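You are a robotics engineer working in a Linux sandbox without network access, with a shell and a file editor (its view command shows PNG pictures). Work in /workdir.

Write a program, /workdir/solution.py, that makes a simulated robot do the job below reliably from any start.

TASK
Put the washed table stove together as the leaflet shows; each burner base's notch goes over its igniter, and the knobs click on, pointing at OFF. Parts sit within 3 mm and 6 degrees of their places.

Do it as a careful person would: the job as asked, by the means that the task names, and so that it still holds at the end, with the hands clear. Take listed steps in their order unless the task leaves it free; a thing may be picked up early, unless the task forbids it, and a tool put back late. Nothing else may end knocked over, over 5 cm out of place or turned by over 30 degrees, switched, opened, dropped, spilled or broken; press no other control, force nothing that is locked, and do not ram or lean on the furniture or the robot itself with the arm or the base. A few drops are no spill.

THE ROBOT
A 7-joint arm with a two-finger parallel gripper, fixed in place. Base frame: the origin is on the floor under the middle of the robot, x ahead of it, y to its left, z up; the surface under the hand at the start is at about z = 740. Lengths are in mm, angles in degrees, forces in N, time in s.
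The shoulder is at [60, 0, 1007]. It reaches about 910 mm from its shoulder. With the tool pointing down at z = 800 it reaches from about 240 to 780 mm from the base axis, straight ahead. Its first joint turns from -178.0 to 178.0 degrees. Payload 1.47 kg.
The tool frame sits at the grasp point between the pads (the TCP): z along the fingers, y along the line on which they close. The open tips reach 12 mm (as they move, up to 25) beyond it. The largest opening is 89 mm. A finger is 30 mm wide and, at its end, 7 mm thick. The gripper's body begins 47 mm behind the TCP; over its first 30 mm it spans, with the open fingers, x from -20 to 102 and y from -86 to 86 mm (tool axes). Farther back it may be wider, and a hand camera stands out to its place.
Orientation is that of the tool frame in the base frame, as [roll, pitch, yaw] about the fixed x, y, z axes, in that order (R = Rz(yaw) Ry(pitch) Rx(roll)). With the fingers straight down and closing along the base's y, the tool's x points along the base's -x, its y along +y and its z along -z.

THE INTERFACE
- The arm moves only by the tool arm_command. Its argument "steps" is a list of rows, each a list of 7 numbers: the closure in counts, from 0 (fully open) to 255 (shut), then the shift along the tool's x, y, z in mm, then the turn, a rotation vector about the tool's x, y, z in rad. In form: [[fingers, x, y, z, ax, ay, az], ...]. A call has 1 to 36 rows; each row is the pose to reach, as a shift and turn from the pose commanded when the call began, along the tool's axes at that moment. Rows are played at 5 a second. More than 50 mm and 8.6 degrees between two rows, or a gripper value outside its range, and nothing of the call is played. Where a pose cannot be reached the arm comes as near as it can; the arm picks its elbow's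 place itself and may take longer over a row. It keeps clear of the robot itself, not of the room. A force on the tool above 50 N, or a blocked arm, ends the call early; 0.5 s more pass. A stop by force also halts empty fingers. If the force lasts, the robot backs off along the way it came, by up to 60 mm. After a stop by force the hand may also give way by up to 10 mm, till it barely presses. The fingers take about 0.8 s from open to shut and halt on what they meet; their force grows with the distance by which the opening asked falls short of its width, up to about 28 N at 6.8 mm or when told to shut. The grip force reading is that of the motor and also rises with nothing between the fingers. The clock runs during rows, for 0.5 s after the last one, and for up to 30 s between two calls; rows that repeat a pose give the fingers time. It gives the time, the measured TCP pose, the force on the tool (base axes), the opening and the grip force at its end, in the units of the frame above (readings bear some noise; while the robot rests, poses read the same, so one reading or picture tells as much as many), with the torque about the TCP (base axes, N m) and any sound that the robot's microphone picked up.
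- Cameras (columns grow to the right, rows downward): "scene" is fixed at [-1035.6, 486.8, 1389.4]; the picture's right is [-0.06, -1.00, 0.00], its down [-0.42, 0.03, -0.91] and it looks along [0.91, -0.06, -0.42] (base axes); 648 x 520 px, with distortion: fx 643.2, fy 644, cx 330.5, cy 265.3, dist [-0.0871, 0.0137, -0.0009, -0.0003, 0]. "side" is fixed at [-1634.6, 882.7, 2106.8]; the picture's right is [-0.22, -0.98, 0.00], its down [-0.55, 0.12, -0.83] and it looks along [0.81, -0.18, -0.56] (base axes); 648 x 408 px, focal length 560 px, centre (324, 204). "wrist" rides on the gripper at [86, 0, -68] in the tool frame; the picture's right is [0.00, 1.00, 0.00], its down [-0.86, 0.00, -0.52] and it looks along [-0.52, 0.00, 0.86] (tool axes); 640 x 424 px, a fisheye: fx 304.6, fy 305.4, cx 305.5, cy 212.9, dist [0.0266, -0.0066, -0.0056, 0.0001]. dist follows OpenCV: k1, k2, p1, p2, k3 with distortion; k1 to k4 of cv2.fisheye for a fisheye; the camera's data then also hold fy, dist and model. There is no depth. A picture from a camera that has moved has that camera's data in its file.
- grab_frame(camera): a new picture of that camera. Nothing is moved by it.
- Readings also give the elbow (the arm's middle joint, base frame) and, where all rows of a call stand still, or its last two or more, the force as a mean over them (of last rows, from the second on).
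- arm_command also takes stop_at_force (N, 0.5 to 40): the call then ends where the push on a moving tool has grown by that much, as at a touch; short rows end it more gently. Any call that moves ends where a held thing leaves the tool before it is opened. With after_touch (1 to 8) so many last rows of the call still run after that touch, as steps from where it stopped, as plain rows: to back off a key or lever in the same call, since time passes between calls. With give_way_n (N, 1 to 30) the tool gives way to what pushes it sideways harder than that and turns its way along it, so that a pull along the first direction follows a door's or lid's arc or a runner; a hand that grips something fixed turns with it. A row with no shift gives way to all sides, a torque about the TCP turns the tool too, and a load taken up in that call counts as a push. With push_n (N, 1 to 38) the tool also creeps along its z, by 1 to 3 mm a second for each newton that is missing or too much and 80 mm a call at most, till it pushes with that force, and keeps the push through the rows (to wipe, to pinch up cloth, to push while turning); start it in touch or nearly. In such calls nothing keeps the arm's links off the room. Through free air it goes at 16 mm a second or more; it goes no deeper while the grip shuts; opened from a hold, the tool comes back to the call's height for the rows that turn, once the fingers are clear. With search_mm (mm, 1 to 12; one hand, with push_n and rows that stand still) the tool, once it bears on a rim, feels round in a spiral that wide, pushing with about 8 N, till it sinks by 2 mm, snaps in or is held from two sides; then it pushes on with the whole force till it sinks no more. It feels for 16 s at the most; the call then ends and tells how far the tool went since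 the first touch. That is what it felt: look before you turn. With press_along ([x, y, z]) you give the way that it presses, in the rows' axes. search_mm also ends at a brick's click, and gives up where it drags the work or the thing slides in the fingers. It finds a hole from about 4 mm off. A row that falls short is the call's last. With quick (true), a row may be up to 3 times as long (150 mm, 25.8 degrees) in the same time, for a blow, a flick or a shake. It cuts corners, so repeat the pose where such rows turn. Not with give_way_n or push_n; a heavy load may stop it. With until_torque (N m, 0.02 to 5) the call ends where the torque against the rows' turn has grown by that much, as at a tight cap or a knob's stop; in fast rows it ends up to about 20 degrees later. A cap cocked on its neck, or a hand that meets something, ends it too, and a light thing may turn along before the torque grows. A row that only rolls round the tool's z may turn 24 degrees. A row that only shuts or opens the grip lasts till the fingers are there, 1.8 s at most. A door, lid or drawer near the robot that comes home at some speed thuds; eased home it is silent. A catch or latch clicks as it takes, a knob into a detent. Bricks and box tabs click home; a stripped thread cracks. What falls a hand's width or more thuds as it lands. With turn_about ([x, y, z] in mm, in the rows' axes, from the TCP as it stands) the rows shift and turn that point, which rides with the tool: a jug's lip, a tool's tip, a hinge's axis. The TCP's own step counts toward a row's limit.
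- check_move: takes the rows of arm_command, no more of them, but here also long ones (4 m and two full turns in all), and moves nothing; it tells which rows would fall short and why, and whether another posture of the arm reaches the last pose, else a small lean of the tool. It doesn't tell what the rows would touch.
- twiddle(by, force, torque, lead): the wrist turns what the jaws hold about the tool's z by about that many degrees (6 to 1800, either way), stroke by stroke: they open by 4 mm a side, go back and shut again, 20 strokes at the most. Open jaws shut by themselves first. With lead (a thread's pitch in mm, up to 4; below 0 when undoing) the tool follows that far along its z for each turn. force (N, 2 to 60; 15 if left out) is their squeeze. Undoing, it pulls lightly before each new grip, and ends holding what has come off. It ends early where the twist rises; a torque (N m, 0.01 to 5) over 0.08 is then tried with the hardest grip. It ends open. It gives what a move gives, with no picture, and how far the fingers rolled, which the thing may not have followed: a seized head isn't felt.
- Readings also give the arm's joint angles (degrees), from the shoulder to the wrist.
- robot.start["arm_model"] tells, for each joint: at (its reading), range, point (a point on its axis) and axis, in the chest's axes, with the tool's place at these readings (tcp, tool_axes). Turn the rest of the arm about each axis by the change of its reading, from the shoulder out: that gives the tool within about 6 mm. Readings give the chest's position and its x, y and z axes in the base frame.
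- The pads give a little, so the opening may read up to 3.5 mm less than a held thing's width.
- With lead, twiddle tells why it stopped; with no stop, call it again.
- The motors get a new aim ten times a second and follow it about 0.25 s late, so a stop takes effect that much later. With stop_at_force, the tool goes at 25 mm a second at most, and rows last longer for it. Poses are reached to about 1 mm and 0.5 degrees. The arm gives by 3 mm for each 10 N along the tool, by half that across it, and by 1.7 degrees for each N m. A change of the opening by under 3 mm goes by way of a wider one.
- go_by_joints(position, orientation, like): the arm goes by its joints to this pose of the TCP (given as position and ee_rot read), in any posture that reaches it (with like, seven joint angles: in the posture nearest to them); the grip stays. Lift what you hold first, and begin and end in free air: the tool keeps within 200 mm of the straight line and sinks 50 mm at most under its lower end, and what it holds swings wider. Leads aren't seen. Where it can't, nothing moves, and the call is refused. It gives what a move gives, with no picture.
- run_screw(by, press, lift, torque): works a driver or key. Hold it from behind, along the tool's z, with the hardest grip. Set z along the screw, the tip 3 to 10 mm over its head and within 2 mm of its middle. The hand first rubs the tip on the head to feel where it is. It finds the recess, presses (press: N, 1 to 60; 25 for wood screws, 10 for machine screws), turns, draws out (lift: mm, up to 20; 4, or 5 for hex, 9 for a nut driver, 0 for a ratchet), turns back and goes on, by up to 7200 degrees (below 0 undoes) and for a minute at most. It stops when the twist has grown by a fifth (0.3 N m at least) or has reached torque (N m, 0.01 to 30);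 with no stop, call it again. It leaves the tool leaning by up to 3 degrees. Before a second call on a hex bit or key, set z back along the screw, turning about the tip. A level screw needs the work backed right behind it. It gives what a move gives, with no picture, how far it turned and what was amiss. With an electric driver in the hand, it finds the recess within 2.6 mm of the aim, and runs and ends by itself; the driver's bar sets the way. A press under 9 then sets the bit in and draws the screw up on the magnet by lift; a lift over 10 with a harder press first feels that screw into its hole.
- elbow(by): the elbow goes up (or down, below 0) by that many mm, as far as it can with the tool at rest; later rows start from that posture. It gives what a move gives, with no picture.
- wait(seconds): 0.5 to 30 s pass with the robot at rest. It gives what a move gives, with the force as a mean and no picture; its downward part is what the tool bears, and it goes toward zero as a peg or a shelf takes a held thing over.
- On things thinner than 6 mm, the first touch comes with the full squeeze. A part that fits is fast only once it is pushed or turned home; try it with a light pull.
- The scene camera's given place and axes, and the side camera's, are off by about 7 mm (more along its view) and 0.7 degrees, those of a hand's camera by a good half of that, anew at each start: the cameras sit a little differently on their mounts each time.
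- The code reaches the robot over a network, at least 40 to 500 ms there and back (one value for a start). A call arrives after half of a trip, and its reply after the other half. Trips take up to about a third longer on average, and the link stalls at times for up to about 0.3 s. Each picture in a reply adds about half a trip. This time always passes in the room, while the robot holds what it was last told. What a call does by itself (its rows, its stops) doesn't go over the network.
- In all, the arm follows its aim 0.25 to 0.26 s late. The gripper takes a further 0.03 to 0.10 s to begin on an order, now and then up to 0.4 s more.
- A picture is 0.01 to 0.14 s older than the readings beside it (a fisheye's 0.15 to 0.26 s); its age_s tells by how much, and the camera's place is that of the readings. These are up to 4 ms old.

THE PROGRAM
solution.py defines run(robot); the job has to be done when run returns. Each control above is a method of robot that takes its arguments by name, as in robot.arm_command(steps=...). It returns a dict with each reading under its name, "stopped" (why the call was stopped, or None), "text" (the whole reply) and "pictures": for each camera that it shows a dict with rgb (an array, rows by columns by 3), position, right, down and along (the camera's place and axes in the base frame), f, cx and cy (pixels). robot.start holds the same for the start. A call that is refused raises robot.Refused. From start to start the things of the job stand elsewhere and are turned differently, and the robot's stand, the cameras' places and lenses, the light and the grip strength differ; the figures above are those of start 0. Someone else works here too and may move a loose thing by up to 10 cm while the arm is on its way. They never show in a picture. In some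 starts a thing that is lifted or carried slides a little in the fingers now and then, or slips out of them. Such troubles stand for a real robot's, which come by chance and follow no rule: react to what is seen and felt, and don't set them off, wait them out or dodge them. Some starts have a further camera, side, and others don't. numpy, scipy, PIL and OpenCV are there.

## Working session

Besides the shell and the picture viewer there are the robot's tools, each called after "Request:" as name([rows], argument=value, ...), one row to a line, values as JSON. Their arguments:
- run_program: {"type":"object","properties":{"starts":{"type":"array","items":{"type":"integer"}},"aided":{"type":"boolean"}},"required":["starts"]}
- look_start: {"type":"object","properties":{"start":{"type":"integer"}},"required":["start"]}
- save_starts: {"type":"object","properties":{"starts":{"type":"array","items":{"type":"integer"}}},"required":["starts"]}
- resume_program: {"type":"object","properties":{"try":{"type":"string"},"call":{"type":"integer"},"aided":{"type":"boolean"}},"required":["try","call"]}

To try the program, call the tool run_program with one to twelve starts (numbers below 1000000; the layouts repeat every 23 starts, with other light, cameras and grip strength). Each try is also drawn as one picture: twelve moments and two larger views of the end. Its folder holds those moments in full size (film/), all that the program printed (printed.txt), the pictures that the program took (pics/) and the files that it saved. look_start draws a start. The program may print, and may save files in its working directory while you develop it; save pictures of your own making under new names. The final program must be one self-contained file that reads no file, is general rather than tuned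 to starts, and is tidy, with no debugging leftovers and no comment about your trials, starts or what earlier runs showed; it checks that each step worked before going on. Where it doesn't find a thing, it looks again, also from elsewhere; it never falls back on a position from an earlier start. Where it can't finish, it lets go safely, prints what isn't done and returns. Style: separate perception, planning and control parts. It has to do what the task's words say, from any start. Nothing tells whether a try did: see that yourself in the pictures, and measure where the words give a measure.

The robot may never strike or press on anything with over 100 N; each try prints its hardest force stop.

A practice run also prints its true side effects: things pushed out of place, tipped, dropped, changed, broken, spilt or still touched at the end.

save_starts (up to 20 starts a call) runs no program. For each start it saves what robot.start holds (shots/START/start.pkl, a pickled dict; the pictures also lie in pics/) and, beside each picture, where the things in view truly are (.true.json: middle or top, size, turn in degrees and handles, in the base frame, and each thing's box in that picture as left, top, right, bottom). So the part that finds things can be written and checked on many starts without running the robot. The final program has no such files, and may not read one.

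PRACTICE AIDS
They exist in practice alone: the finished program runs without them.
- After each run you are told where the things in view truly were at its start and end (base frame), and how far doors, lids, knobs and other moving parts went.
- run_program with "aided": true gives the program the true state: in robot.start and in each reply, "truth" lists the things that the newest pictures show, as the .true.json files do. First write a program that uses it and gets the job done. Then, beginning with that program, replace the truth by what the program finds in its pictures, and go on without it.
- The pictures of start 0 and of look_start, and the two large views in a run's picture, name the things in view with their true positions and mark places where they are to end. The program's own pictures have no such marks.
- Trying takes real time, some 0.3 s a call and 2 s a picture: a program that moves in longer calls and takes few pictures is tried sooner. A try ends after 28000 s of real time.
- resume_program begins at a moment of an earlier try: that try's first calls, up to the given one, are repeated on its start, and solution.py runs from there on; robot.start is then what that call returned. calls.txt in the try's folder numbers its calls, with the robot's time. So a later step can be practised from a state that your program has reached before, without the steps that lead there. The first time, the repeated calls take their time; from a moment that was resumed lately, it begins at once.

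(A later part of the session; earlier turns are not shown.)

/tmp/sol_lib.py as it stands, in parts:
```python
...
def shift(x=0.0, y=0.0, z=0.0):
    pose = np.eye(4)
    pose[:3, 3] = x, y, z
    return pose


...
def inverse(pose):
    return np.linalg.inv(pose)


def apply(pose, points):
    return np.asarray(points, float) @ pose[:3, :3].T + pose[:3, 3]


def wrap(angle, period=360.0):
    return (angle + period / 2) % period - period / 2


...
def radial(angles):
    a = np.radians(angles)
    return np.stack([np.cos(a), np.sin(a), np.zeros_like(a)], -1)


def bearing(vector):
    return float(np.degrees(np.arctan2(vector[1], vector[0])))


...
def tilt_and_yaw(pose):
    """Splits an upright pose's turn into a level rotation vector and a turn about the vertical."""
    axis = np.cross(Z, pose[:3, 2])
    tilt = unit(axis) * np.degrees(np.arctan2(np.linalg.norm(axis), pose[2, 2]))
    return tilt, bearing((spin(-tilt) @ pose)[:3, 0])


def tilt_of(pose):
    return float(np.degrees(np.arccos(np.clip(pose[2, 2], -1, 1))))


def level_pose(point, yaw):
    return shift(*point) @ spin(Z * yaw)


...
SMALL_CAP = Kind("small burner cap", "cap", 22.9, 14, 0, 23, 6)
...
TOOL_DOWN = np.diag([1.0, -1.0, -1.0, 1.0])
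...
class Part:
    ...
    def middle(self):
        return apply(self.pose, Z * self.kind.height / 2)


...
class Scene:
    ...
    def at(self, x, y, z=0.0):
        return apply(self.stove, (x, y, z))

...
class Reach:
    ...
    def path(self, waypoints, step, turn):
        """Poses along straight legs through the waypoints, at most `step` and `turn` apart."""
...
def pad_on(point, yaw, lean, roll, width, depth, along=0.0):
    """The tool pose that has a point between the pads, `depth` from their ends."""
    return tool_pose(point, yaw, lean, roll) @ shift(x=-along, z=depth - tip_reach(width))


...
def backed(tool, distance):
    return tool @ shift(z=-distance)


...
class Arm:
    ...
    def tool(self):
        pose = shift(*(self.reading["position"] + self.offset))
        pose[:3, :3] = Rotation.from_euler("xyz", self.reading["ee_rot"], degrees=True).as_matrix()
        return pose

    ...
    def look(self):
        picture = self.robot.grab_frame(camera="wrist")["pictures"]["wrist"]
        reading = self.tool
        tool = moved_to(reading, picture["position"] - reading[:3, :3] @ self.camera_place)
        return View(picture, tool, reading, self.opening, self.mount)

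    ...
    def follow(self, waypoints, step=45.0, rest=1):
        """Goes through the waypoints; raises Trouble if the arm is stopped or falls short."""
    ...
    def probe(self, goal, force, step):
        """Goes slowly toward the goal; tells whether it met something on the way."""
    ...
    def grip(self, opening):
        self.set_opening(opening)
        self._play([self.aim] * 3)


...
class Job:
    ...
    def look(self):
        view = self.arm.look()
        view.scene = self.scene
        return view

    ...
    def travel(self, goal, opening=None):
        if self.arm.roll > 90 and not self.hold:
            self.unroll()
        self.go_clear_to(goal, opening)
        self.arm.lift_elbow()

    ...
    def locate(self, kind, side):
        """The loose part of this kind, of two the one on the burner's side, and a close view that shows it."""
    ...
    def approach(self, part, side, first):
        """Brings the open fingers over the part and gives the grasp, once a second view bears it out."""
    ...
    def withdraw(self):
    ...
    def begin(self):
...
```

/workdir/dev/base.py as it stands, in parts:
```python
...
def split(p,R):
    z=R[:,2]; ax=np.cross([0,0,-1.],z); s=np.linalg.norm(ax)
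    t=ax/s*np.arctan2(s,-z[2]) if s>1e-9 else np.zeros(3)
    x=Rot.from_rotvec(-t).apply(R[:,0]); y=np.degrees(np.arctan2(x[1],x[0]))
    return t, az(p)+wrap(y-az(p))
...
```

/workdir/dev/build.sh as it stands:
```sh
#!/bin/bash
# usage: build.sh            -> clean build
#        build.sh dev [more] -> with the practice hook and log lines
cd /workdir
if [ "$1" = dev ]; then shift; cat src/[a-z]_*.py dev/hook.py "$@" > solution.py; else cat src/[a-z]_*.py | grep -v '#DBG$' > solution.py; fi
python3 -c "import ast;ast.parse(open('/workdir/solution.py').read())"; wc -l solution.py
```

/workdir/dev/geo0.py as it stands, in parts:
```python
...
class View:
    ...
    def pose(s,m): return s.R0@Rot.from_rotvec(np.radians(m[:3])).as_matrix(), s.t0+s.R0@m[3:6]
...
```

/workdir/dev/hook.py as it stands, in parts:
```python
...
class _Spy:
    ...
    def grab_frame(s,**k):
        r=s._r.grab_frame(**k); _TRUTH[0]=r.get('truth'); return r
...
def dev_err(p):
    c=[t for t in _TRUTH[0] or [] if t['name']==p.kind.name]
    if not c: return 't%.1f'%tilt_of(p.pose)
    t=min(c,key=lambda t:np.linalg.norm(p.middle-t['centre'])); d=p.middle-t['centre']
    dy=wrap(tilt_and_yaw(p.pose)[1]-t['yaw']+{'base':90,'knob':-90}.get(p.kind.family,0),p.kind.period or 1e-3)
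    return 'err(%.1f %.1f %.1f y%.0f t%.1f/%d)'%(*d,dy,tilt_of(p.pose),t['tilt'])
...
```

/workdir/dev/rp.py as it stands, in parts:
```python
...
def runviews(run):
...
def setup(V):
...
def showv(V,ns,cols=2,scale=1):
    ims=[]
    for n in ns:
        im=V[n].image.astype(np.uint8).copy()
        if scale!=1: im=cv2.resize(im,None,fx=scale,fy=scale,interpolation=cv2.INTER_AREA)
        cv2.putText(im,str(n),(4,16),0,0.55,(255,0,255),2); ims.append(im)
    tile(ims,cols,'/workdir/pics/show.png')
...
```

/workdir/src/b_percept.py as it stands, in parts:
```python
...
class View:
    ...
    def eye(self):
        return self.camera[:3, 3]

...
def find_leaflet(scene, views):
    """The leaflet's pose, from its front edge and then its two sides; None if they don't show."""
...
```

View /workdir/runs/035_start448/film.png

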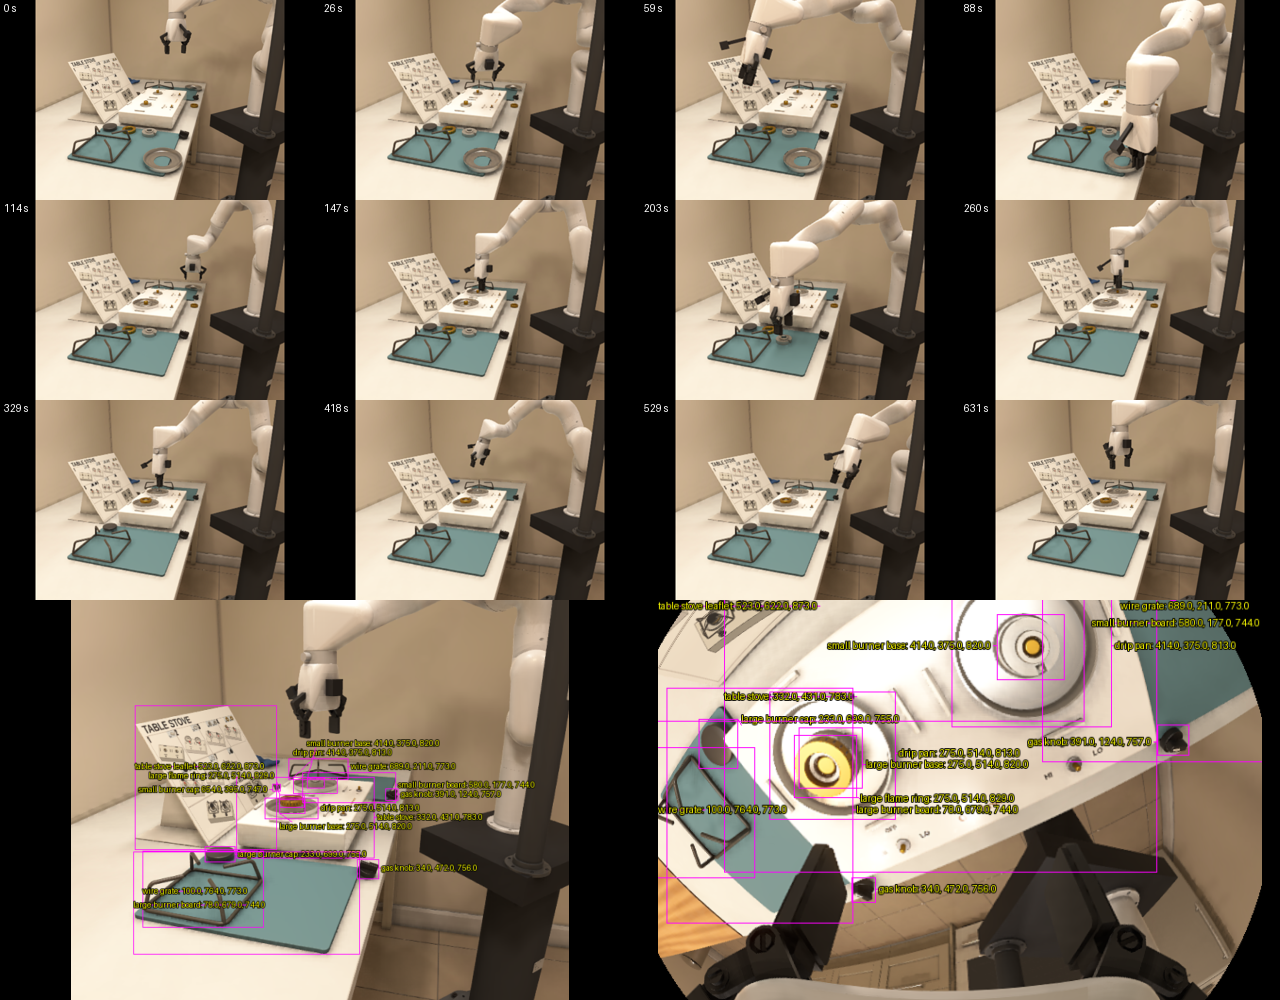

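Request:
run_program(starts=[449,450,451,452,453,454,455,456,457,458,459])

```text
start 449: the program ran to its end; ended at 546 s after 288 calls; force stops 0; side effects: none; picture: runs/036_start449/film.png
truly, at the start (base frame, mm): table stove middle [346.0, 383.0, 783.0], turned -44.0 degrees; drip pan middle [-5.0, 593.0, 755.0], turned 82.0 degrees; large burner base middle [121.0, 537.0, 756.0], turned -47.0 degrees; large flame ring middle [209.0, 604.0, 754.0], turned -45.0 degrees; large burner cap middle [269.0, 663.0, 755.0], turned -45.0 degrees; wire grate middle [135.0, 729.0, 773.0], turned -45.0 degrees; drip pan middle [615.0, 1.0, 755.0], turned -82.0 degrees; small burner base middle [520.0, 101.0, 756.0], turned -17.0 degrees; small flame ring middle [595.0, 240.0, 754.0], turned 167.0 degrees; small burner cap middle [635.0, 297.0, 755.0], turned -45.0 degrees; wire grate middle [756.0, 163.0, 772.0], turned -66.0 degrees; gas knob middle [93.0, 465.0, 760.0], turned 139.0 degrees; gas knob middle [428.0, 104.0, 760.0], turned 169.0 degrees; small burner board middle [615.0, 141.0, 744.0], turned -45.0 degrees; table stove leaflet middle [617.0, 589.0, 873.0], turned -39.0 degrees
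truly, at the end (base frame, mm): table stove middle [346.0, 383.0, 783.0], turned -44.0 degrees; drip pan middle [289.0, 466.0, 813.0], turned 53.0 degrees; large burner base middle [288.0, 465.0, 820.0], turned -44.0 degrees; large flame ring middle [289.0, 465.0, 829.0], turned -104.0 degrees; large burner cap middle [289.0, 465.0, 836.0], turned -45.0 degrees; wire grate middle [289.0, 465.0, 831.0], turned -44.0 degrees; drip pan middle [429.0, 328.0, 813.0], turned -37.0 degrees; small burner base middle [429.0, 328.0, 820.0], turned -44.0 degrees; small flame ring middle [430.0, 329.0, 829.0], turned -178.0 degrees; small burner cap middle [429.0, 328.0, 836.0], turned -29.0 degrees; wire grate middle [430.0, 329.0, 831.0], turned -44.0 degrees; gas knob middle [205.0, 379.0, 821.0], turned -44.0 degrees; gas knob middle [346.0, 242.0, 821.0], turned -44.0 degrees; table stove leaflet middle [617.0, 589.0, 873.0], turned -39.0 degrees; large burner board middle [113.0, 643.0, 744.0], turned -45.0 degrees; small burner board middle [615.0, 141.0, 744.0], turned -45.0 degrees
The stove is put together.

start 450: the program ran to its end; ended at 533 s after 277 calls; force stops 0; side effects: none; picture: runs/036_start450/film.png
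truly, at the start (base frame, mm): table stove middle [539.0, 120.0, 783.0], turned -90.0 degrees; drip pan middle [441.0, 515.0, 755.0], turned -90.0 degrees; large burner base middle [490.0, 379.0, 756.0], turned -115.0 degrees; large flame ring middle [575.0, 379.0, 754.0], turned -90.0 degrees; large burner cap middle [659.0, 379.0, 755.0], turned -90.0 degrees; wire grate middle [611.0, 520.0, 773.0], turned -90.0 degrees; drip pan middle [522.0, -353.0, 755.0], turned 86.0 degrees; small burner base middle [522.0, -146.0, 756.0], turned -19.0 degrees; small flame ring middle [408.0, -172.0, 754.0], turned -174.0 degrees; small burner cap middle [659.0, -139.0, 755.0], turned -90.0 degrees; wire grate middle [702.0, -278.0, 772.0], turned 65.0 degrees; gas knob middle [354.0, 374.0, 752.0], turned -154.0 degrees; gas knob middle [372.0, -31.0, 752.0], turned -170.0 degrees
truly, at the end (base frame, mm): table stove middle [539.0, 120.0, 783.0], turned -90.0 degrees; drip pan middle [558.0, 219.0, 813.0], turned -120.0 degrees; large burner base middle [558.0, 218.0, 820.0], turned -90.0 degrees; large flame ring middle [558.0, 219.0, 829.0], turned -140.0 degrees; large burner cap middle [557.0, 218.0, 836.0], turned -90.0 degrees; wire grate middle [557.0, 218.0, 831.0], turned -90.0 degrees; drip pan middle [558.0, 23.0, 813.0], turned 131.0 degrees; small burner base middle [557.0, 23.0, 820.0], turned -88.0 degrees; small flame ring middle [558.0, 22.0, 829.0], turned -142.0 degrees; small burner cap middle [558.0, 22.0, 836.0], turned -45.0 degrees; wire grate middle [557.0, 22.0, 831.0], turned 90.0 degrees; gas knob middle [438.0, 218.0, 821.0], turned -91.0 degrees; gas knob middle [438.0, 22.0, 821.0], turned -91.0 degrees; table stove leaflet middle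 [848.0, 99.0, 873.0], turned -81.0 degrees; small burner board middle [535.0, -235.0, 744.0], turned -90.0 degrees; large burner board middle [535.0, 475.0, 744.0], turned -90.0 degrees
The stove is put together.

start 451: the program ran to its end; ended at 496 s after 273 calls; force stops 0; side effects: none; picture: runs/036_start451/film.png
truly, at the start (base frame, mm): table stove middle [438.0, 396.0, 783.0], turned -45.0 degrees; drip pan middle [43.0, 599.0, 755.0], turned 127.0 degrees; large burner base middle [220.0, 544.0, 756.0], turned -70.0 degrees; large flame ring middle [280.0, 604.0, 754.0], turned -45.0 degrees; large burner cap middle [339.0, 663.0, 755.0], turned -45.0 degrees; wire grate middle [206.0, 729.0, 773.0], turned -45.0 degrees; drip pan middle [639.0, 31.0, 755.0], turned -39.0 degrees; small burner base middle [608.0, 177.0, 756.0], turned -17.0 degrees; small flame ring middle [557.0, 114.0, 754.0], turned 3.0 degrees; small burner cap middle [721.0, 201.0, 755.0], turned -6.0 degrees; wire grate middle [856.0, 157.0, 771.0], turned 137.0 degrees; gas knob middle [136.0, 472.0, 760.0], turned 42.0 degrees; gas knob middle [397.0, 199.0, 752.0], turned 149.0 degrees
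truly, at the end (base frame, mm): table stove middle [438.0, 396.0, 783.0], turned -45.0 degrees; drip pan middle [381.0, 478.0, 813.0], turned 82.0 degrees; large burner base middle [381.0, 478.0, 820.0], turned -46.0 degrees; large flame ring middle [382.0, 478.0, 829.0], turned -105.0 degrees; large burner cap middle [382.0, 478.0, 836.0], turned -75.0 degrees; wire grate middle [381.0, 478.0, 831.0], turned -45.0 degrees; drip pan middle [521.0, 340.0, 813.0], turned -10.0 degrees; small burner base middle [520.0, 339.0, 820.0], turned -44.0 degrees; small flame ring middle [521.0, 339.0, 829.0], turned 33.0 degrees; small burner cap middle [521.0, 339.0, 836.0], turned 23.0 degrees; wire grate middle [520.0, 339.0, 831.0], turned 135.0 degrees; gas knob middle [297.0, 393.0, 821.0], turned -46.0 degrees; gas knob middle [436.0, 255.0, 821.0], turned -45.0 degrees; table stove leaflet middle [634.0, 587.0, 873.0], turned -46.0 degrees; large burner board middle [184.0, 643.0, 744.0], turned -45.0 degrees; small burner board middle [710.0, 146.0, 744.0], turned -42.0 degrees
The stove is put together.

start 452: the program ran to its end; ended at 506 s after 286 calls; force stops 0; side effects: none; picture: runs/036_start452/film.png
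truly, at the start (base frame, mm): table stove middle [440.0, 20.0, 783.0], turned -90.0 degrees; drip pan middle [295.0, 473.0, 755.0], turned 106.0 degrees; large burner base middle [390.0, 279.0, 756.0], turned -115.0 degrees; large flame ring middle [475.0, 279.0, 754.0], turned -90.0 degrees; large burner cap middle [559.0, 279.0, 755.0], turned -90.0 degrees; wire grate middle [511.0, 420.0, 773.0], turned -90.0 degrees; drip pan middle [340.0, -478.0, 754.0], turned -164.0 degrees; small burner base middle [361.0, -356.0, 756.0], turned 4.0 degrees; small flame ring middle [475.0, -239.0, 754.0], turned -90.0 degrees; small burner cap middle [649.0, -291.0, 747.0], turned 49.0 degrees; wire grate middle [540.0, -462.0, 771.0], turned 14.0 degrees; gas knob middle [264.0, 253.0, 757.0], turned -74.0 degrees; gas knob middle [280.0, -221.0, 760.0], turned -37.0 degrees; large burner board middle [435.0, 375.0, 744.0], turned -90.0 degrees
truly, at the end (base frame, mm): table stove middle [440.0, 20.0, 783.0], turned -90.0 degrees; drip pan middle [459.0, 118.0, 813.0], turned 61.0 degrees; large burner base middle [457.0, 118.0, 820.0], turned -90.0 degrees; large flame ring middle [457.0, 117.0, 829.0], turned -151.0 degrees; large burner cap middle [458.0, 117.0, 836.0], turned -104.0 degrees; wire grate middle [458.0, 119.0, 831.0], turned -90.0 degrees; drip pan middle [457.0, -77.0, 813.0], turned -119.0 degrees; small burner base middle [457.0, -78.0, 820.0], turned -89.0 degrees; small flame ring middle [458.0, -78.0, 829.0], turned -46.0 degrees; small burner cap middle [458.0, -78.0, 836.0], turned 120.0 degrees; wire grate middle [458.0, -79.0, 831.0], turned 0.0 degrees; gas knob middle [338.0, 118.0, 821.0], turned -90.0 degrees; gas knob middle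 [338.0, -78.0, 821.0], turned -90.0 degrees; table stove leaflet middle [737.0, -17.0, 873.0], turned -97.0 degrees; small burner board middle [435.0, -335.0, 744.0], turned -90.0 degrees; large burner board middle [435.0, 375.0, 744.0], turned -90.0 degrees
The stove is put together.

start 453: the program ran to its end; ended at 491 s after 279 calls; force stops 0; side effects: none; picture: runs/036_start453/film.png
truly, at the start (base frame, mm): table stove middle [297.0, 396.0, 783.0], turned -45.0 degrees; drip pan middle [-52.0, 605.0, 755.0], turned -45.0 degrees; large burner base middle [99.0, 548.0, 756.0], turned 45.0 degrees; large flame ring middle [139.0, 604.0, 754.0], turned -45.0 degrees; large burner cap middle [198.0, 663.0, 755.0], turned -45.0 degrees; wire grate middle [64.0, 729.0, 773.0], turned -45.0 degrees; drip pan middle [558.0, -2.0, 755.0], turned -167.0 degrees; small burner base middle [445.0, 177.0, 756.0], turned -20.0 degrees; small flame ring middle [505.0, 238.0, 754.0], turned -45.0 degrees; small burner cap middle [564.0, 297.0, 755.0], turned -45.0 degrees; wire grate middle [696.0, 234.0, 772.0], turned 155.0 degrees; gas knob middle [-4.0, 511.0, 760.0], turned 105.0 degrees; gas knob middle [479.0, 118.0, 760.0], turned -140.0 degrees; small burner board middle [544.0, 141.0, 744.0], turned -45.0 degrees
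truly, at the end (base frame, mm): table stove middle [297.0, 396.0, 783.0], turned -45.0 degrees; drip pan middle [240.0, 478.0, 813.0], turned -74.0 degrees; large burner base middle [240.0, 478.0, 820.0], turned -44.0 degrees; large flame ring middle [240.0, 478.0, 829.0], turned -90.0 degrees; large burner cap middle [240.0, 478.0, 836.0], turned -60.0 degrees; wire grate middle [241.0, 478.0, 831.0], turned -45.0 degrees; drip pan middle [380.0, 339.0, 813.0], turned -122.0 degrees; small burner base middle [379.0, 339.0, 820.0], turned -45.0 degrees; small flame ring middle [380.0, 340.0, 829.0], turned 17.0 degrees; small burner cap middle [380.0, 340.0, 836.0], turned -14.0 degrees; wire grate middle [380.0, 340.0, 831.0], turned -135.0 degrees; gas knob middle [156.0, 393.0, 821.0], turned -45.0 degrees; gas knob middle [294.0, 254.0, 821.0], turned -45.0 degrees; table stove leaflet middle [549.0, 565.0, 873.0], turned -37.0 degrees; small burner board middle [544.0, 141.0, 744.0], turned -45.0 degrees; large burner board middle [42.0, 643.0, 744.0], turned -45.0 degrees
The stove is put together.

start 454: the program ran to its end; ended at 540 s after 279 calls; force stops 0; side effects: none; picture: runs/036_start454/film.png
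truly, at the start (base frame, mm): table stove middle [332.0, 431.0, 783.0], turned -45.0 degrees; drip pan middle [-45.0, 697.0, 755.0], turned -136.0 degrees; large burner base middle [61.0, 571.0, 756.0], turned -116.0 degrees; large flame ring middle [150.0, 621.0, 754.0], turned 128.0 degrees; large burner cap middle [233.0, 699.0, 755.0], turned -45.0 degrees; wire grate middle [100.0, 764.0, 773.0], turned -45.0 degrees; drip pan middle [517.0, 38.0, 755.0], turned 174.0 degrees; small burner base middle [463.0, 187.0, 756.0], turned -180.0 degrees; small flame ring middle [514.0, 271.0, 754.0], turned 39.0 degrees; small burner cap middle [597.0, 326.0, 755.0], turned -46.0 degrees; wire grate middle [704.0, 200.0, 773.0], turned 27.0 degrees; gas knob middle [7.0, 486.0, 752.0], turned -24.0 degrees; gas knob middle [379.0, 124.0, 757.0], turned 109.0 degrees
truly, at the end (base frame, mm): table stove middle [332.0, 431.0, 783.0], turned -45.0 degrees; drip pan middle [276.0, 513.0, 813.0], turned -166.0 degrees; large burner base middle [275.0, 513.0, 820.0], turned -45.0 degrees; large flame ring middle [275.0, 513.0, 829.0], turned 83.0 degrees; large burner cap middle [276.0, 513.0, 836.0], turned -59.0 degrees; wire grate middle [277.0, 513.0, 831.0], turned -45.0 degrees; drip pan middle [415.0, 375.0, 813.0], turned -141.0 degrees; small burner base middle [414.0, 375.0, 820.0], turned -45.0 degrees; small flame ring middle [415.0, 375.0, 829.0], turned 128.0 degrees; small burner cap middle [415.0, 374.0, 836.0], turned -16.0 degrees; wire grate middle [414.0, 374.0, 831.0], turned 135.0 degrees; gas knob middle [191.0, 428.0, 821.0], turned -45.0 degrees; gas knob middle [330.0, 290.0, 821.0], turned -46.0 degrees; table stove leaflet middle [550.0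, 660.0, 873.0], turned -40.0 degrees; small burner board middle [575.0, 170.0, 744.0], turned -46.0 degrees; large burner board middle [78.0, 679.0, 744.0], turned -45.0 degrees
The stove is put together.

start 455: the program ran to its end; ended at 565 s after 280 calls; force stops 0; side effects: none; picture: runs/036_start455/film.png
truly, at the start (base frame, mm): table stove middle [261.0, 431.0, 783.0], turned -45.0 degrees; drip pan middle [-110.0, 610.0, 755.0], turned -123.0 degrees; large burner base middle [43.0, 579.0, 756.0], turned -70.0 degrees; large flame ring middle [103.0, 639.0, 754.0], turned -45.0 degrees; large burner cap middle [163.0, 699.0, 755.0], turned -45.0 degrees; wire grate middle [29.0, 764.0, 773.0], turned -45.0 degrees; drip pan middle [468.0, 44.0, 755.0], turned 115.0 degrees; small burner base middle [417.0, 174.0, 756.0], turned 49.0 degrees; small flame ring middle [184.0, 248.0, 746.0], turned 34.0 degrees; small burner cap middle [529.0, 332.0, 755.0], turned -45.0 degrees; wire grate middle [691.0, 181.0, 770.0], turned 146.0 degrees; gas knob middle [-34.0, 476.0, 757.0], turned -111.0 degrees; gas knob middle [289.0, 168.0, 752.0], turned 65.0 degrees; small burner board middle [509.0, 177.0, 744.0], turned -45.0 degrees
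truly, at the end (base frame, mm): table stove middle [261.0, 431.0, 783.0], turned -45.0 degrees; drip pan middle [205.0, 514.0, 813.0], turned -152.0 degrees; large burner base middle [205.0, 513.0, 820.0], turned -45.0 degrees; large flame ring middle [205.0, 513.0, 829.0], turned -76.0 degrees; large burner cap middle [205.0, 513.0, 836.0], turned -45.0 degrees; wire grate middle [206.0, 514.0, 831.0], turned -45.0 degrees; drip pan middle [343.0, 375.0, 813.0], turned 160.0 degrees; small burner base middle [344.0, 375.0, 820.0], turned -44.0 degrees; small flame ring middle [343.0, 375.0, 829.0], turned -117.0 degrees; small burner cap middle [343.0, 374.0, 836.0], turned -15.0 degrees; wire grate middle [344.0, 375.0, 831.0], turned -135.0 degrees; gas knob middle [120.0, 428.0, 821.0], turned -45.0 degrees; gas knob middle [259.0, 290.0, 821.0], turned -46.0 degrees; table stove leaflet middle [464.0, 639.0, 873.0], turned -46.0 degrees; large burner board middle [7.0, 679.0, 744.0], turned -45.0 degrees; small burner board middle [509.0, 177.0, 744.0], turned -45.0 degrees
The stove is put together.

start 456: the program ran to its end; ended at 600 s after 298 calls; force stops 0; side effects: none; picture: runs/036_start456/film.png
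truly, at the start (base frame, mm): table stove middle [297.0, 396.0, 783.0], turned -45.0 degrees; drip pan middle [-93.0, 650.0, 755.0], turned -4.0 degrees; large burner base middle [89.0, 557.0, 756.0], turned -70.0 degrees; large flame ring middle [149.0, 617.0, 754.0], turned -45.0 degrees; large burner cap middle [209.0, 677.0, 755.0], turned -45.0 degrees; wire grate middle [75.0, 742.0, 773.0], turned -45.0 degrees; drip pan middle [513.0, 18.0, 755.0], turned -77.0 degrees; small burner base middle [438.0, 185.0, 756.0], turned -156.0 degrees; small flame ring middle [642.0, 364.0, 746.0], turned 31.0 degrees; small burner cap middle [564.0, 297.0, 755.0], turned -45.0 degrees; wire grate middle [717.0, 178.0, 770.0], turned 10.0 degrees; gas knob middle [-16.0, 449.0, 752.0], turned -65.0 degrees; gas knob middle [393.0, 82.0, 760.0], turned 83.0 degrees; small burner board middle [544.0, 141.0, 744.0], turned -45.0 degrees
truly, at the end (base frame, mm): table stove middle [297.0, 396.0, 783.0], turned -45.0 degrees; drip pan middle [240.0, 478.0, 813.0], turned -33.0 degrees; large burner base middle [240.0, 478.0, 820.0], turned -45.0 degrees; large flame ring middle [240.0, 478.0, 829.0], turned -90.0 degrees; large burner cap middle [240.0, 478.0, 836.0], turned -60.0 degrees; wire grate middle [239.0, 478.0, 831.0], turned -45.0 degrees; drip pan middle [378.0, 340.0, 813.0], turned -32.0 degrees; small burner base middle [379.0, 339.0, 820.0], turned -45.0 degrees; small flame ring middle [379.0, 339.0, 829.0], turned 136.0 degrees; small burner cap middle [379.0, 339.0, 836.0], turned -15.0 degrees; wire grate middle [379.0, 339.0, 831.0], turned 45.0 degrees; gas knob middle [156.0, 393.0, 821.0], turned -45.0 degrees; gas knob middle [294.0, 255.0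, 821.0], turned -45.0 degrees; table stove leaflet middle [513.0, 614.0, 873.0], turned -40.0 degrees; small burner board middle [544.0, 141.0, 744.0], turned -45.0 degrees; large burner board middle [53.0, 657.0, 744.0], turned -45.0 degrees
Trouble with the left large burner base: it was not seen again where it had been.
The stove is put together.

start 457: the program ran to its end; ended at 1065 s after 467 calls; force stops 0; side effects: none; picture: runs/036_start457/film.png
truly, at the start (base frame, mm): table stove middle [403.0, 360.0, 783.0], turned -45.0 degrees; drip pan middle [14.0, 553.0, 755.0], turned 49.0 degrees; large burner base middle [175.0, 521.0, 756.0], turned -146.0 degrees; large flame ring middle [245.0, 569.0, 754.0], turned -45.0 degrees; large burner cap middle [304.0, 628.0, 755.0], turned -45.0 degrees; wire grate middle [170.0, 694.0, 773.0], turned -45.0 degrees; drip pan middle [692.0, -40.0, 754.0], turned 156.0 degrees; small burner base middle [466.0, 61.0, 756.0], turned -103.0 degrees; small flame ring middle [535.0, -36.0, 754.0], turned -20.0 degrees; small burner cap middle [753.0, 338.0, 747.0], turned 175.0 degrees; wire grate middle [782.0, 181.0, 772.0], turned 138.0 degrees; gas knob middle [141.0, 388.0, 752.0], turned -156.0 degrees; gas knob middle [381.0, 120.0, 752.0], turned 54.0 degrees; large burner board middle [148.0, 608.0, 744.0], turned -45.0 degrees
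truly, at the end (base frame, mm): table stove middle [403.0, 360.0, 783.0], turned -45.0 degrees; drip pan middle [347.0, 443.0, 813.0], turned 18.0 degrees; large burner base middle [347.0, 443.0, 820.0], turned -46.0 degrees; large flame ring middle [348.0, 443.0, 829.0], turned -105.0 degrees; large burner cap middle [347.0, 443.0, 836.0], turned -60.0 degrees; wire grate middle [170.0, 694.0, 773.0], turned -45.0 degrees; drip pan middle [486.0, 305.0, 813.0], turned -158.0 degrees; small burner base middle [485.0, 304.0, 820.0], turned -45.0 degrees; small flame ring middle [484.0, 304.0, 829.0], turned 10.0 degrees; small burner cap middle [766.0, 374.0, 747.0], turned 169.0 degrees; wire grate middle [782.0, 181.0, 772.0], turned 138.0 degrees; gas knob middle [141.0, 388.0, 752.0], turned -156.0 degrees; gas knob middle [381.0, 120.0, 752.0], turned 54.0 degrees; table stove leaflet middle [593.0, 554.0, 873.0], turned -46.0 degrees; small burner board middle [630.0, 93.0, 744.0], turned -45.0 degrees; large burner board middle [148.0, 608.0, 744.0], turned -45.0 degrees
Trouble with the right small burner cap: the fingers did not close on it.
Trouble with the right small burner cap: no grasp is in reach and clear.
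Trouble with the right small burner cap: no grasp is in reach and clear.
Trouble with the right small burner cap: no grasp is in reach and clear.
Trouble with the right small burner cap: no grasp is in reach and clear.
Giving up: the right small burner cap was not found.
Not done: the right small burner cap, the left wire grate, the right wire grate, the left gas knob, the right gas knob.

start 458: the program ran to its end; ended at 592 s after 293 calls; force stops 0; side effects: none; picture: runs/036_start458/film.png
truly, at the start (base frame, mm): table stove middle [342.0, 444.0, 783.0], turned -43.0 degrees; drip pan middle [-23.0, 706.0, 755.0], turned -58.0 degrees; large burner base middle [128.0, 601.0, 756.0], turned 143.0 degrees; large flame ring middle [209.0, 675.0, 754.0], turned -45.0 degrees; large burner cap middle [269.0, 734.0, 755.0], turned -45.0 degrees; wire grate middle [135.0, 800.0, 773.0], turned -45.0 degrees; drip pan middle [629.0, 182.0, 755.0], turned 33.0 degrees; small burner base middle [515.0, 248.0, 756.0], turned -20.0 degrees; small flame ring middle [564.0, 51.0, 754.0], turned 96.0 degrees; small burner cap middle [615.0, 362.0, 755.0], turned 161.0 degrees; wire grate middle [755.0, 313.0, 772.0], turned -140.0 degrees; gas knob middle [63.0, 513.0, 756.0], turned -4.0 degrees; gas knob middle [477.0, 139.0, 760.0], turned 6.0 degrees
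truly, at the end (base frame, mm): table stove middle [342.0, 444.0, 783.0], turned -43.0 degrees; drip pan middle [282.0, 524.0, 813.0], turned -86.0 degrees; large burner base middle [281.0, 524.0, 820.0], turned -43.0 degrees; large flame ring middle [281.0, 524.0, 829.0], turned -88.0 degrees; large burner cap middle [282.0, 523.0, 836.0], turned -74.0 degrees; wire grate middle [282.0, 523.0, 831.0], turned -43.0 degrees; drip pan middle [426.0, 392.0, 813.0], turned 65.0 degrees; small burner base middle [426.0, 391.0, 820.0], turned -43.0 degrees; small flame ring middle [425.0, 391.0, 829.0], turned 128.0 degrees; small burner cap middle [426.0, 391.0, 836.0], turned -166.0 degrees; wire grate middle [426.0, 391.0, 831.0], turned -133.0 degrees; gas knob middle [201.0, 435.0, 821.0], turned -43.0 degrees; gas knob middle [345.0, 303.0, 821.0], turned -43.0 degrees; table stove leaflet middle [578.0, 670.0, 873.0], turned -45.0 degrees; large burner board middle [113.0, 714.0, 744.0], turned -45.0 degrees; small burner board middle [615.0, 212.0, 744.0], turned -45.0 degrees
Trouble with the left large burner cap: it was not seen again where it had been.
The stove is put together.

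start 459: the program ran to its end; ended at 587 s after 300 calls; force stops 0; side effects: none; picture: runs/036_start459/film.png
truly, at the start (base frame, mm): table stove middle [261.0, 431.0, 783.0], turned -45.0 degrees; drip pan middle [-155.0, 695.0, 755.0], turned 34.0 degrees; large burner base middle [5.0, 543.0, 756.0], turned -122.0 degrees; large flame ring middle [103.0, 639.0, 754.0], turned -45.0 degrees; large burner cap middle [163.0, 699.0, 755.0], turned -45.0 degrees; wire grate middle [29.0, 764.0, 773.0], turned -45.0 degrees; drip pan middle [470.0, 19.0, 755.0], turned -7.0 degrees; small burner base middle [376.0, 188.0, 756.0], turned 94.0 degrees; small flame ring middle [505.0, 301.0, 754.0], turned 179.0 degrees; small burner cap middle [575.0, 352.0, 751.0], turned -168.0 degrees; wire grate middle [657.0, 199.0, 772.0], turned -5.0 degrees; gas knob middle [-33.0, 472.0, 757.0], turned 59.0 degrees; gas knob middle [258.0, 174.0, 752.0], turned 11.0 degrees; table stove leaflet middle [463.0, 636.0, 873.0], turned -40.0 degrees; small burner board middle [509.0, 177.0, 744.0], turned -45.0 degrees
truly, at the end (base frame, mm): table stove middle [261.0, 431.0, 783.0], turned -45.0 degrees; drip pan middle [205.0, 513.0, 813.0], turned 19.0 degrees; large burner base middle [205.0, 513.0, 820.0], turned -45.0 degrees; large flame ring middle [205.0, 514.0, 829.0], turned -76.0 degrees; large burner cap middle [205.0, 513.0, 836.0], turned -45.0 degrees; wire grate middle [205.0, 514.0, 831.0], turned -135.0 degrees; drip pan middle [343.0, 375.0, 813.0], turned 38.0 degrees; small burner base middle [343.0, 375.0, 820.0], turned -45.0 degrees; small flame ring middle [344.0, 375.0, 829.0], turned -116.0 degrees; small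 burner cap middle [344.0, 375.0, 836.0], turned 110.0 degrees; wire grate middle [343.0, 375.0, 831.0], turned 45.0 degrees; gas knob middle [120.0, 429.0, 821.0], turned -45.0 degrees; gas knob middle [259.0, 290.0, 821.0], turned -45.0 degrees; table stove leaflet middle [463.0, 636.0, 873.0], turned -40.0 degrees; large burner board middle [7.0, 679.0, 744.0], turned -45.0 degrees; small burner board middle [509.0, 177.0, 744.0], turned -45.0 degrees
Trouble with the right small burner cap: the arm was stopped in row 9: the held thing left the tool; the commanded pose is now the measured one.
The stove is put together.
```

```bash
cd /workdir && sed -n '1,/^class Grasp/p' src/c_plan.py | grep -v '^$'
```

```text
# ======================================================================================
# Planning: the arm's reach
# ======================================================================================
def tool_pose(point, yaw, lean=0.0, roll=0.0):
    """The hand pointing down with its camera toward `yaw`; a lean swings the tips that way too."""
    return level_pose(point, yaw) @ spin(-lean * Y) @ spin(roll * X) @ TOOL_DOWN
class Reach:
    """The arm's kinematics with the elbow up, and paths on which the wrist never winds past its end."""
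    LOW = np.array([-170, -75, -1, 36, -75, 14, -164])
    HIGH = np.array([170, 100, 1, 166, 75, 140, 164])
    def __init__(self, start):
        model, chest = start["arm_model"], np.array(start["chest position"], float)
        self.at = np.array(model["at"], float)
        self.points = np.array(model["point"], float) + chest
        self.axes = unit(np.array(model["axis"], float))
        self.tool = shift(*(np.array(model["tcp"]) + chest))
        self.tool[:3, :3] = np.array(model["tool_axes"], float).T
        self.shoulder = self.points[1]
    def azimuth(self, point):
        return bearing(point - self.shoulder)
    def wind(self, pose):
        """How far the camera is turned from facing straight away from the shoulder."""
        return wrap(tilt_and_yaw(pose @ TOOL_DOWN)[1] - self.azimuth(pose[:3, 3]))
    def _forward(self, joints):
        pose, points, axes = np.eye(4), [], []
        for point, axis, angle in zip(self.points, self.axes, joints - self.at):
            points.append(apply(pose, point))
            axes.append(pose[:3, :3] @ axis)
            turn = spin(axis * angle)
            turn[:3, 3] = point - turn[:3, :3] @ point
            pose = pose @ turn
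        pose, axes = pose @ self.tool, np.array(axes)
        return pose, np.hstack([np.radians(np.cross(axes, pose[:3, 3] - points)) / 5, axes]).T
    def joints(self, pose):
        """The joint angles for a pose, or None if it is not well within reach."""
        joints = np.array([self.azimuth(pose[:3, 3]), 15, 0, 105, 0, 60, -self.wind(pose)])
        free = [0, 1, 3, 4, 5, 6]
        for _ in range(14):
            now, slopes = self._forward(joints)
            miss = np.concatenate([(pose[:3, 3] - now[:3, 3]) / 5, turn_vector(pose @ inverse(now))])
            if np.linalg.norm(miss) < 0.2:
                return joints if ((joints > self.LOW) & (joints < self.HIGH)).all() else None
            slopes = slopes[:, free]
            step = np.linalg.solve(slopes.T @ slopes + 0.002 * np.eye(6), slopes.T @ miss)
            joints[free] += step * min(1.0, 30 / np.abs(step).max())
        return None
    def reaches(self, *poses):
        return all(self.joints(pose) is not None for pose in poses)
    def path(self, waypoints, step, turn):
        """Poses along straight legs through the waypoints, at most `step` and `turn` apart."""
        marks = []
        for pose in waypoints:
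            tilt = tilt_and_yaw(pose @ TOOL_DOWN)[0]
            marks.append(np.r_[pose[:3, 3], tilt, self.azimuth(pose[:3, 3]) + self.wind(pose)])
        poses = []
        for a, b in zip(marks, marks[1:]):
            count = int(np.ceil(max(np.linalg.norm((b - a)[:3]) / step, np.linalg.norm((b - a)[3:]) / turn, 1)))
            for mark in np.linspace(a, b, count + 1)[1:]:
                poses.append(shift(*mark[:3]) @ spin(mark[3:6]) @ spin(mark[6] * Z) @ TOOL_DOWN)
        return poses
def view_pose(target, distance, yaw, lean, aim=0.0):
    """The tool pose that shows the target from a distance, `aim` degrees off the fingers' side."""
    turned = tool_pose((0, 0, 0), yaw, lean)
    slant = np.radians(CAMERA_SLANT - aim)
    sight = np.array([-np.sin(slant), 0, np.cos(slant)])
    return moved_to(turned, np.asarray(target) - apply(turned, CAMERA_PLACE + distance * sight))
# ======================================================================================
# Planning: room for the hand
# ======================================================================================
def stove_cloud():
    xs, ys = np.linspace(*STOVE_X, 68), np.linspace(*STOVE_Y, 41)
    walls = [grid(a, b, z) for a, b in ((xs, STOVE_Y), (STOVE_X, ys)) for z in (0, -15, -30, -45, -60)]
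    studs = [grid(BURNER_X, (0,), 20), grid(BURNER_X, (STEM_Y,), 13), grid((140, 150, 160), (107,), -30)]
    along = np.linspace(-22, 22, 8)
    ribs = [grid(x + a, b, RIB_HEIGHT) for x in BURNER_X for a, b in ((along, RIB_FACES), (RIB_FACES, along))]
    return np.vstack([points.reshape(-1, 3) for points in walls + studs + ribs + [grid(xs[::3], ys[::3], 0)]])
def leaflet_cloud(half_width):
    """The leaflet's sloping face and its two sides, in its own frame."""
    xs, depth = np.linspace(-half_width, half_width, 32), LEAFLET_SLOPE * LEAFLET_HEIGHT
    points = []
    for z in np.linspace(0, LEAFLET_HEIGHT, 20):
        points += [grid(xs, (LEAFLET_SLOPE * z,), z), grid(xs[[0, -1]], np.arange(LEAFLET_SLOPE * z, depth, 20), z)]
    return np.vstack([each.reshape(-1, 3) for each in points])
def box_gap(points, boxes):
    """The least distance from some points to some boxes; below 0 if one is inside."""
    if not len(points):
        return np.inf
    over = np.abs(points[:, None] - boxes.mean(1)) - (boxes[:, 1] - boxes[:, 0]) / 2
    return float((np.linalg.norm(np.maximum(over, 0), axis=2) + np.minimum(over.max(2), 0)).min())
def lowest_tip(tool, opening):
    return apply(tool, np.vstack([box_corners(box) for box in finger_boxes(opening)[:2]]))[:, 2].min()
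class Room:
    """The obstacles as points, to tell how far the hand and what it holds stay from them.
    The leaflet's sides are known less well, so they count as a margin to keep to, not as a wall."""
    FIXED = stove_cloud()
    def __init__(self, scene, without=None):
        clouds = [apply(part.pose, CLOUDS[part.kind]) for part in scene.parts if part is not without]
        leaflet, doubt = scene.leaflet, 0.0
        if leaflet is None:
            leaflet, doubt = scene.stove @ shift(y=155, z=-STOVE_HEIGHT), 20.0
        clouds += [apply(scene.stove, self.FIXED), apply(leaflet, leaflet_cloud(LEAFLET_HALF - 15 - doubt)), scene.boards]
        self.points = np.vstack(clouds)
        self.margin = apply(leaflet, leaflet_cloud(LEAFLET_HALF + doubt))
        self.table = scene.table
    @staticmethod
    def _hand_gap(points, tool, opening):
        local = apply(inverse(tool), points)
        local = local[(np.abs(local - (30, 0, -130)) < (110, 120, 190)).all(1)]
        return min(box_gap(local[local[:, 2] > -95], finger_boxes(opening)), box_gap(local, HAND_BOXES) - 4)
    def gap(self, tool, opening):
        if lowest_tip(tool, opening) < self.table + 0.3:
            return -1.0
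        return min(self._hand_gap(self.points, tool, opening), 30.0)
    def side_gap(self, tool, opening):
        """The gap to what stands higher than the fingertips."""
        return min(self._hand_gap(self.points[self.points[:, 2] > lowest_tip(tool, opening)], tool, opening), 30.0)
    def leaflet_gap(self, tool, opening):
        return min(self._hand_gap(self.margin, tool, opening), 30.0)
    def load_gap(self, kind, pose):
        half = GRATE_HALF + WIRE if kind is GRATE else kind.radius
        local = apply(inverse(pose), self.points)
        if kind is not GRATE:
            local = np.column_stack([np.hypot(local[:, 0], local[:, 1]), np.zeros(len(local)), local[:, 2]])
        return box_gap(local, np.array([[(-half, -half, 0), (half, half, kind.height)]], float))
# ======================================================================================
# Planning: grasps, views and paths
# ======================================================================================
@dataclass(eq=False)
class Grasp:
```

```bash
cd /workdir/dev && cat > t45.py <<'E'
from rp import *
V=runviews('036_start457'); sc,rest=setup(V)
for p in ((753,338,747),(766,374,747)): print(apply(inverse(sc.stove),p))
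lf=find_leaflet(sc,[V[n] for n in sorted(V)[2:13]]); print('leaflet',(inverse(sc.stove)@lf)[:3,3],wrap(bearing(lf[:3,1])-sc.back))
ns=[n for n in sorted(V) if 190<n<235]
for n in ns:
    v=V[n]; loc=apply(inverse(sc.stove),v.tool[:3,3])
    print(n,loc.round().astype(int).tolist(),round(wrap(tilt_and_yaw(v.tool@TOOL_DOWN)[1]-sc.back)),round(tilt_of(v.tool@TOOL_DOWN)),end=' | ')
ns=[n for n in ns if np.linalg.norm(V[n].eye[:2]-(760,350))<200][:6]
showv(V,ns,3,0.68)
E
python3 t45.py
```

```text
[262.11 213.77 -59.03]
[245.83 248.41 -59.03]
leaflet [ -3.5  157.05 -66.  ] -0.7500000018652031
196 [-99, 2, 88] 10 0 | 198 [-85, -57, 85] 12 20 | 201 [292, 161, 11] 26 8 | 203 [274, 193, 1] 25 28 | 211 [290, 163, 11] 26 8 | 213 [244, 159, 51] -19 20 | 215 [246, 162, 137] -19 20 | 217 [278, 192, -14] 28 30 | 220 [227, 194, 141] -17 20 | 222 [275, 190, -12] 28 30 | 224 [231, 191, 134] -17 20 | 227 [353, -133, 121] -42 20 | 229 [351, 79, 123] -30 20 | 231 [44, -210, 119] 47 20 | 233 [-351, 50, 122] 33 20 | 
```

View /workdir/pics/show.png

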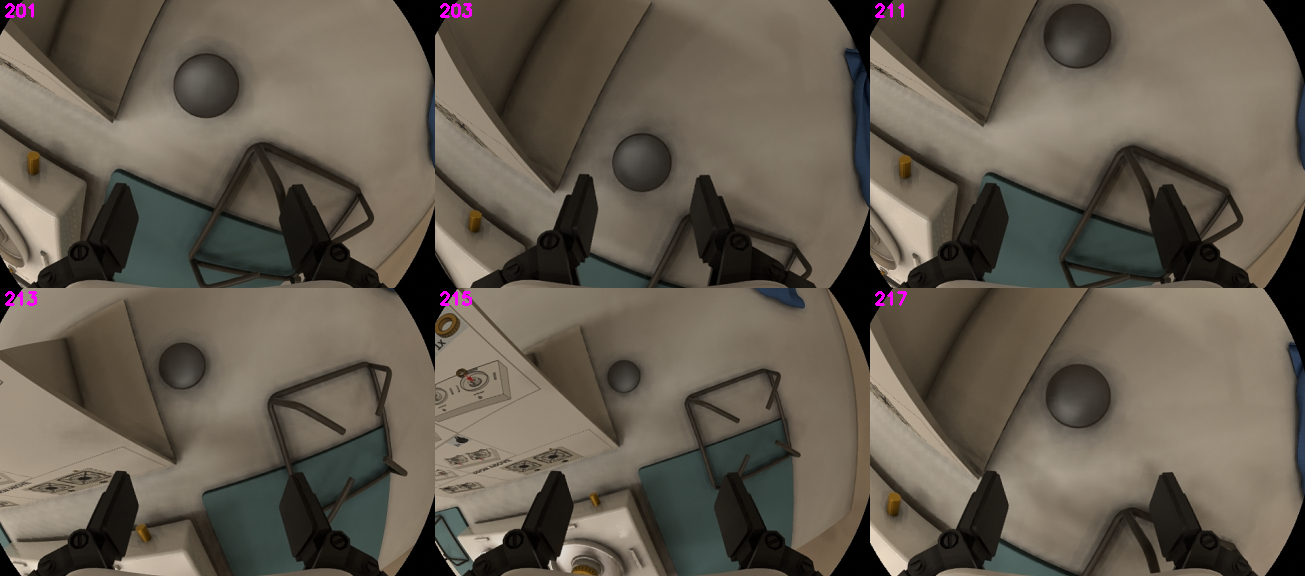

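```bash
cd /workdir && cp solution.py dev/solution_v3.py && python3 - <<'E'
import glob,os,json
pics=sorted(int(os.path.basename(f)[:3]) for f in glob.glob('runs/036_start457/pics/*_wrist.png'))[1:]
calls=[l.split() for l in open('runs/036_start457/calls.txt')]
g=[c for c in calls if c[-1]=='grab_frame']
m=dict(zip(pics,g)); print(m[201],m[203],m[211])
a=int(m[203][0]); print(calls[a-2:a+9])
E
cat > solution.py <<'E'
def run(robot):
    r = robot.start
    print({k: r[k] for k in r if k in ('position','ee_rot','wrist_force','grip_width','stopped','joint angles')})
    p = robot.grab_frame(camera='wrist')['pictures']['wrist']
    print(p['position'])
E
```

```text
['169', '331.6', 's', 'grab_frame'] ['171', '338.5', 's', 'grab_frame'] ['178', '353.6', 's', 'grab_frame']
[['170', '338.3', 's', 'arm_command'], ['171', '338.5', 's', 'grab_frame'], ['172', '339.9', 's', 'arm_command'], ['173', '342.3', 's', 'arm_command'], ['174', '344.1', 's', 'arm_command'], ['175', '346.0', 's', 'arm_command'], ['176', '347.6', 's', 'arm_command'], ['177', '353.5', 's', 'arm_command'], ['178', '353.6', 's', 'grab_frame'], ['179', '356.4', 's', 'arm_command'], ['180', '356.5', 's', 'grab_frame']]
```

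Request:
resume_program(try="036_start457", call=173)

```text
start 457: the program ran to its end; ended at 343 s after 1 calls; force stops 0; side effects: none; picture: runs/037_start457/film.png
truly, at the start (base frame, mm): table stove middle [403.0, 360.0, 783.0], turned -45.0 degrees; drip pan middle [14.0, 553.0, 755.0], turned 49.0 degrees; large burner base middle [175.0, 521.0, 756.0], turned -146.0 degrees; large flame ring middle [245.0, 569.0, 754.0], turned -45.0 degrees; large burner cap middle [304.0, 628.0, 755.0], turned -45.0 degrees; wire grate middle [170.0, 694.0, 773.0], turned -45.0 degrees; drip pan middle [692.0, -40.0, 754.0], turned 156.0 degrees; small burner base middle [466.0, 61.0, 756.0], turned -103.0 degrees; small flame ring middle [535.0, -36.0, 754.0], turned -20.0 degrees; small burner cap middle [753.0, 338.0, 747.0], turned 175.0 degrees; wire grate middle [782.0, 181.0, 772.0], turned 138.0 degrees; gas knob middle [141.0, 388.0, 752.0], turned -156.0 degrees; gas knob middle [381.0, 120.0, 752.0], turned 54.0 degrees; large burner board middle [148.0, 608.0, 744.0], turned -45.0 degrees
truly, at the end (base frame, mm): table stove middle [403.0, 360.0, 783.0], turned -45.0 degrees; drip pan middle [347.0, 443.0, 813.0], turned 19.0 degrees; large burner base middle [346.0, 443.0, 820.0], turned -46.0 degrees; large flame ring middle [346.0, 442.0, 829.0], turned -105.0 degrees; large burner cap middle [346.0, 442.0, 836.0], turned -62.0 degrees; wire grate middle [170.0, 694.0, 773.0], turned -45.0 degrees; drip pan middle [486.0, 304.0, 813.0], turned -159.0 degrees; small burner base middle [485.0, 304.0, 820.0], turned -45.0 degrees; small flame ring middle [484.0, 305.0, 829.0], turned 13.0 degrees; small burner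 cap middle [753.0, 338.0, 747.0], turned 175.0 degrees; wire grate middle [782.0, 181.0, 772.0], turned 138.0 degrees; gas knob middle [141.0, 388.0, 752.0], turned -156.0 degrees; gas knob middle [381.0, 120.0, 752.0], turned 54.0 degrees; small burner board middle [630.0, 93.0, 744.0], turned -45.0 degrees; table stove leaflet middle [593.0, 554.0, 873.0], turned -46.0 degrees; blue napkin middle [1073.0, 300.0, 756.0]
{'stopped': None, 'position': [749.8, 332.0, 785.3], 'ee_rot': [179.9, -28.0, 69.8], 'wrist_force': [0.1, -0.1, 0.0], 'grip_width': 59.7, 'joint angles': [18.8, 61.8, 4.7, 59.5, 25.1, 42.7, -65.7]}
[765.6 373.  885.9]
```

```bash
cd /workdir && cp dev/solution_v3.py solution.py && ls runs/037*/pics | tail -4
```

```text
207_wrist.json
207_wrist.png
```

```bash
cd /workdir && cat > dev/x_lean.py <<'E'

def run(robot):
    job = Job(robot); job.begin(); arm, scene = job.arm, job.scene
    kind = SMALL_CAP
    part, view = job.locate(kind, 1); g0 = job.approach(part, 1, view)
    yaw = tilt_and_yaw(part.pose @ g0.hand @ TOOL_DOWN)[1]
    for along, low in ((9, 2.5), (6, 4)):
        for up, back in ((0, 0), (2, 0), (2, 2), (3.5, 1), (3.5, 3), (5, 2), (6.5, 2)):
            slant = np.radians(28); high = kind.height
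            depth = ((high - low) / 2 - (15 - along) * np.sin(slant)) / np.cos(slant)
            hand = pad_on(Z * (low + high) / 2, 0, 28, 0, 2 * kind.radius, depth, -along)
            goal = shift(*(-back * radial(yaw) + up * Z)) @ level_pose(part.pose[:3, 3], yaw) @ hand
            job.travel(backed(goal, 40), 2 * kind.radius + 14)
            job.look(); before = dev_err(part)
            arm.follow([backed(goal, 26)], step=12, rest=0)
            touched = arm.probe(goal, 5, 3.5); at = (inverse(goal) @ arm.tool)[:3, 3]
            arm.grip(0); width = arm.opening
            arm.grip(2 * kind.radius + 14); arm.follow([backed(goal, 40)], step=12)
            job.look()
            print('along', along, 'low', low, 'up', up, 'back', back, 'touched', touched, at.round(1), 'width', width, before, '->', dev_err(part))
            t = [t for t in _TRUTH[0] if t['name'] == kind.name][0]
            if abs(width - 2 * kind.radius) > 3.2:
                if np.linalg.norm(part.middle[:2] - t['centre'][:2]) > 15: part.pose[:2, 3] = t['centre'][:2]
                break
    job.withdraw()
E
dev/build.sh dev dev/x_lean.py
```

```text
2165 solution.py
```

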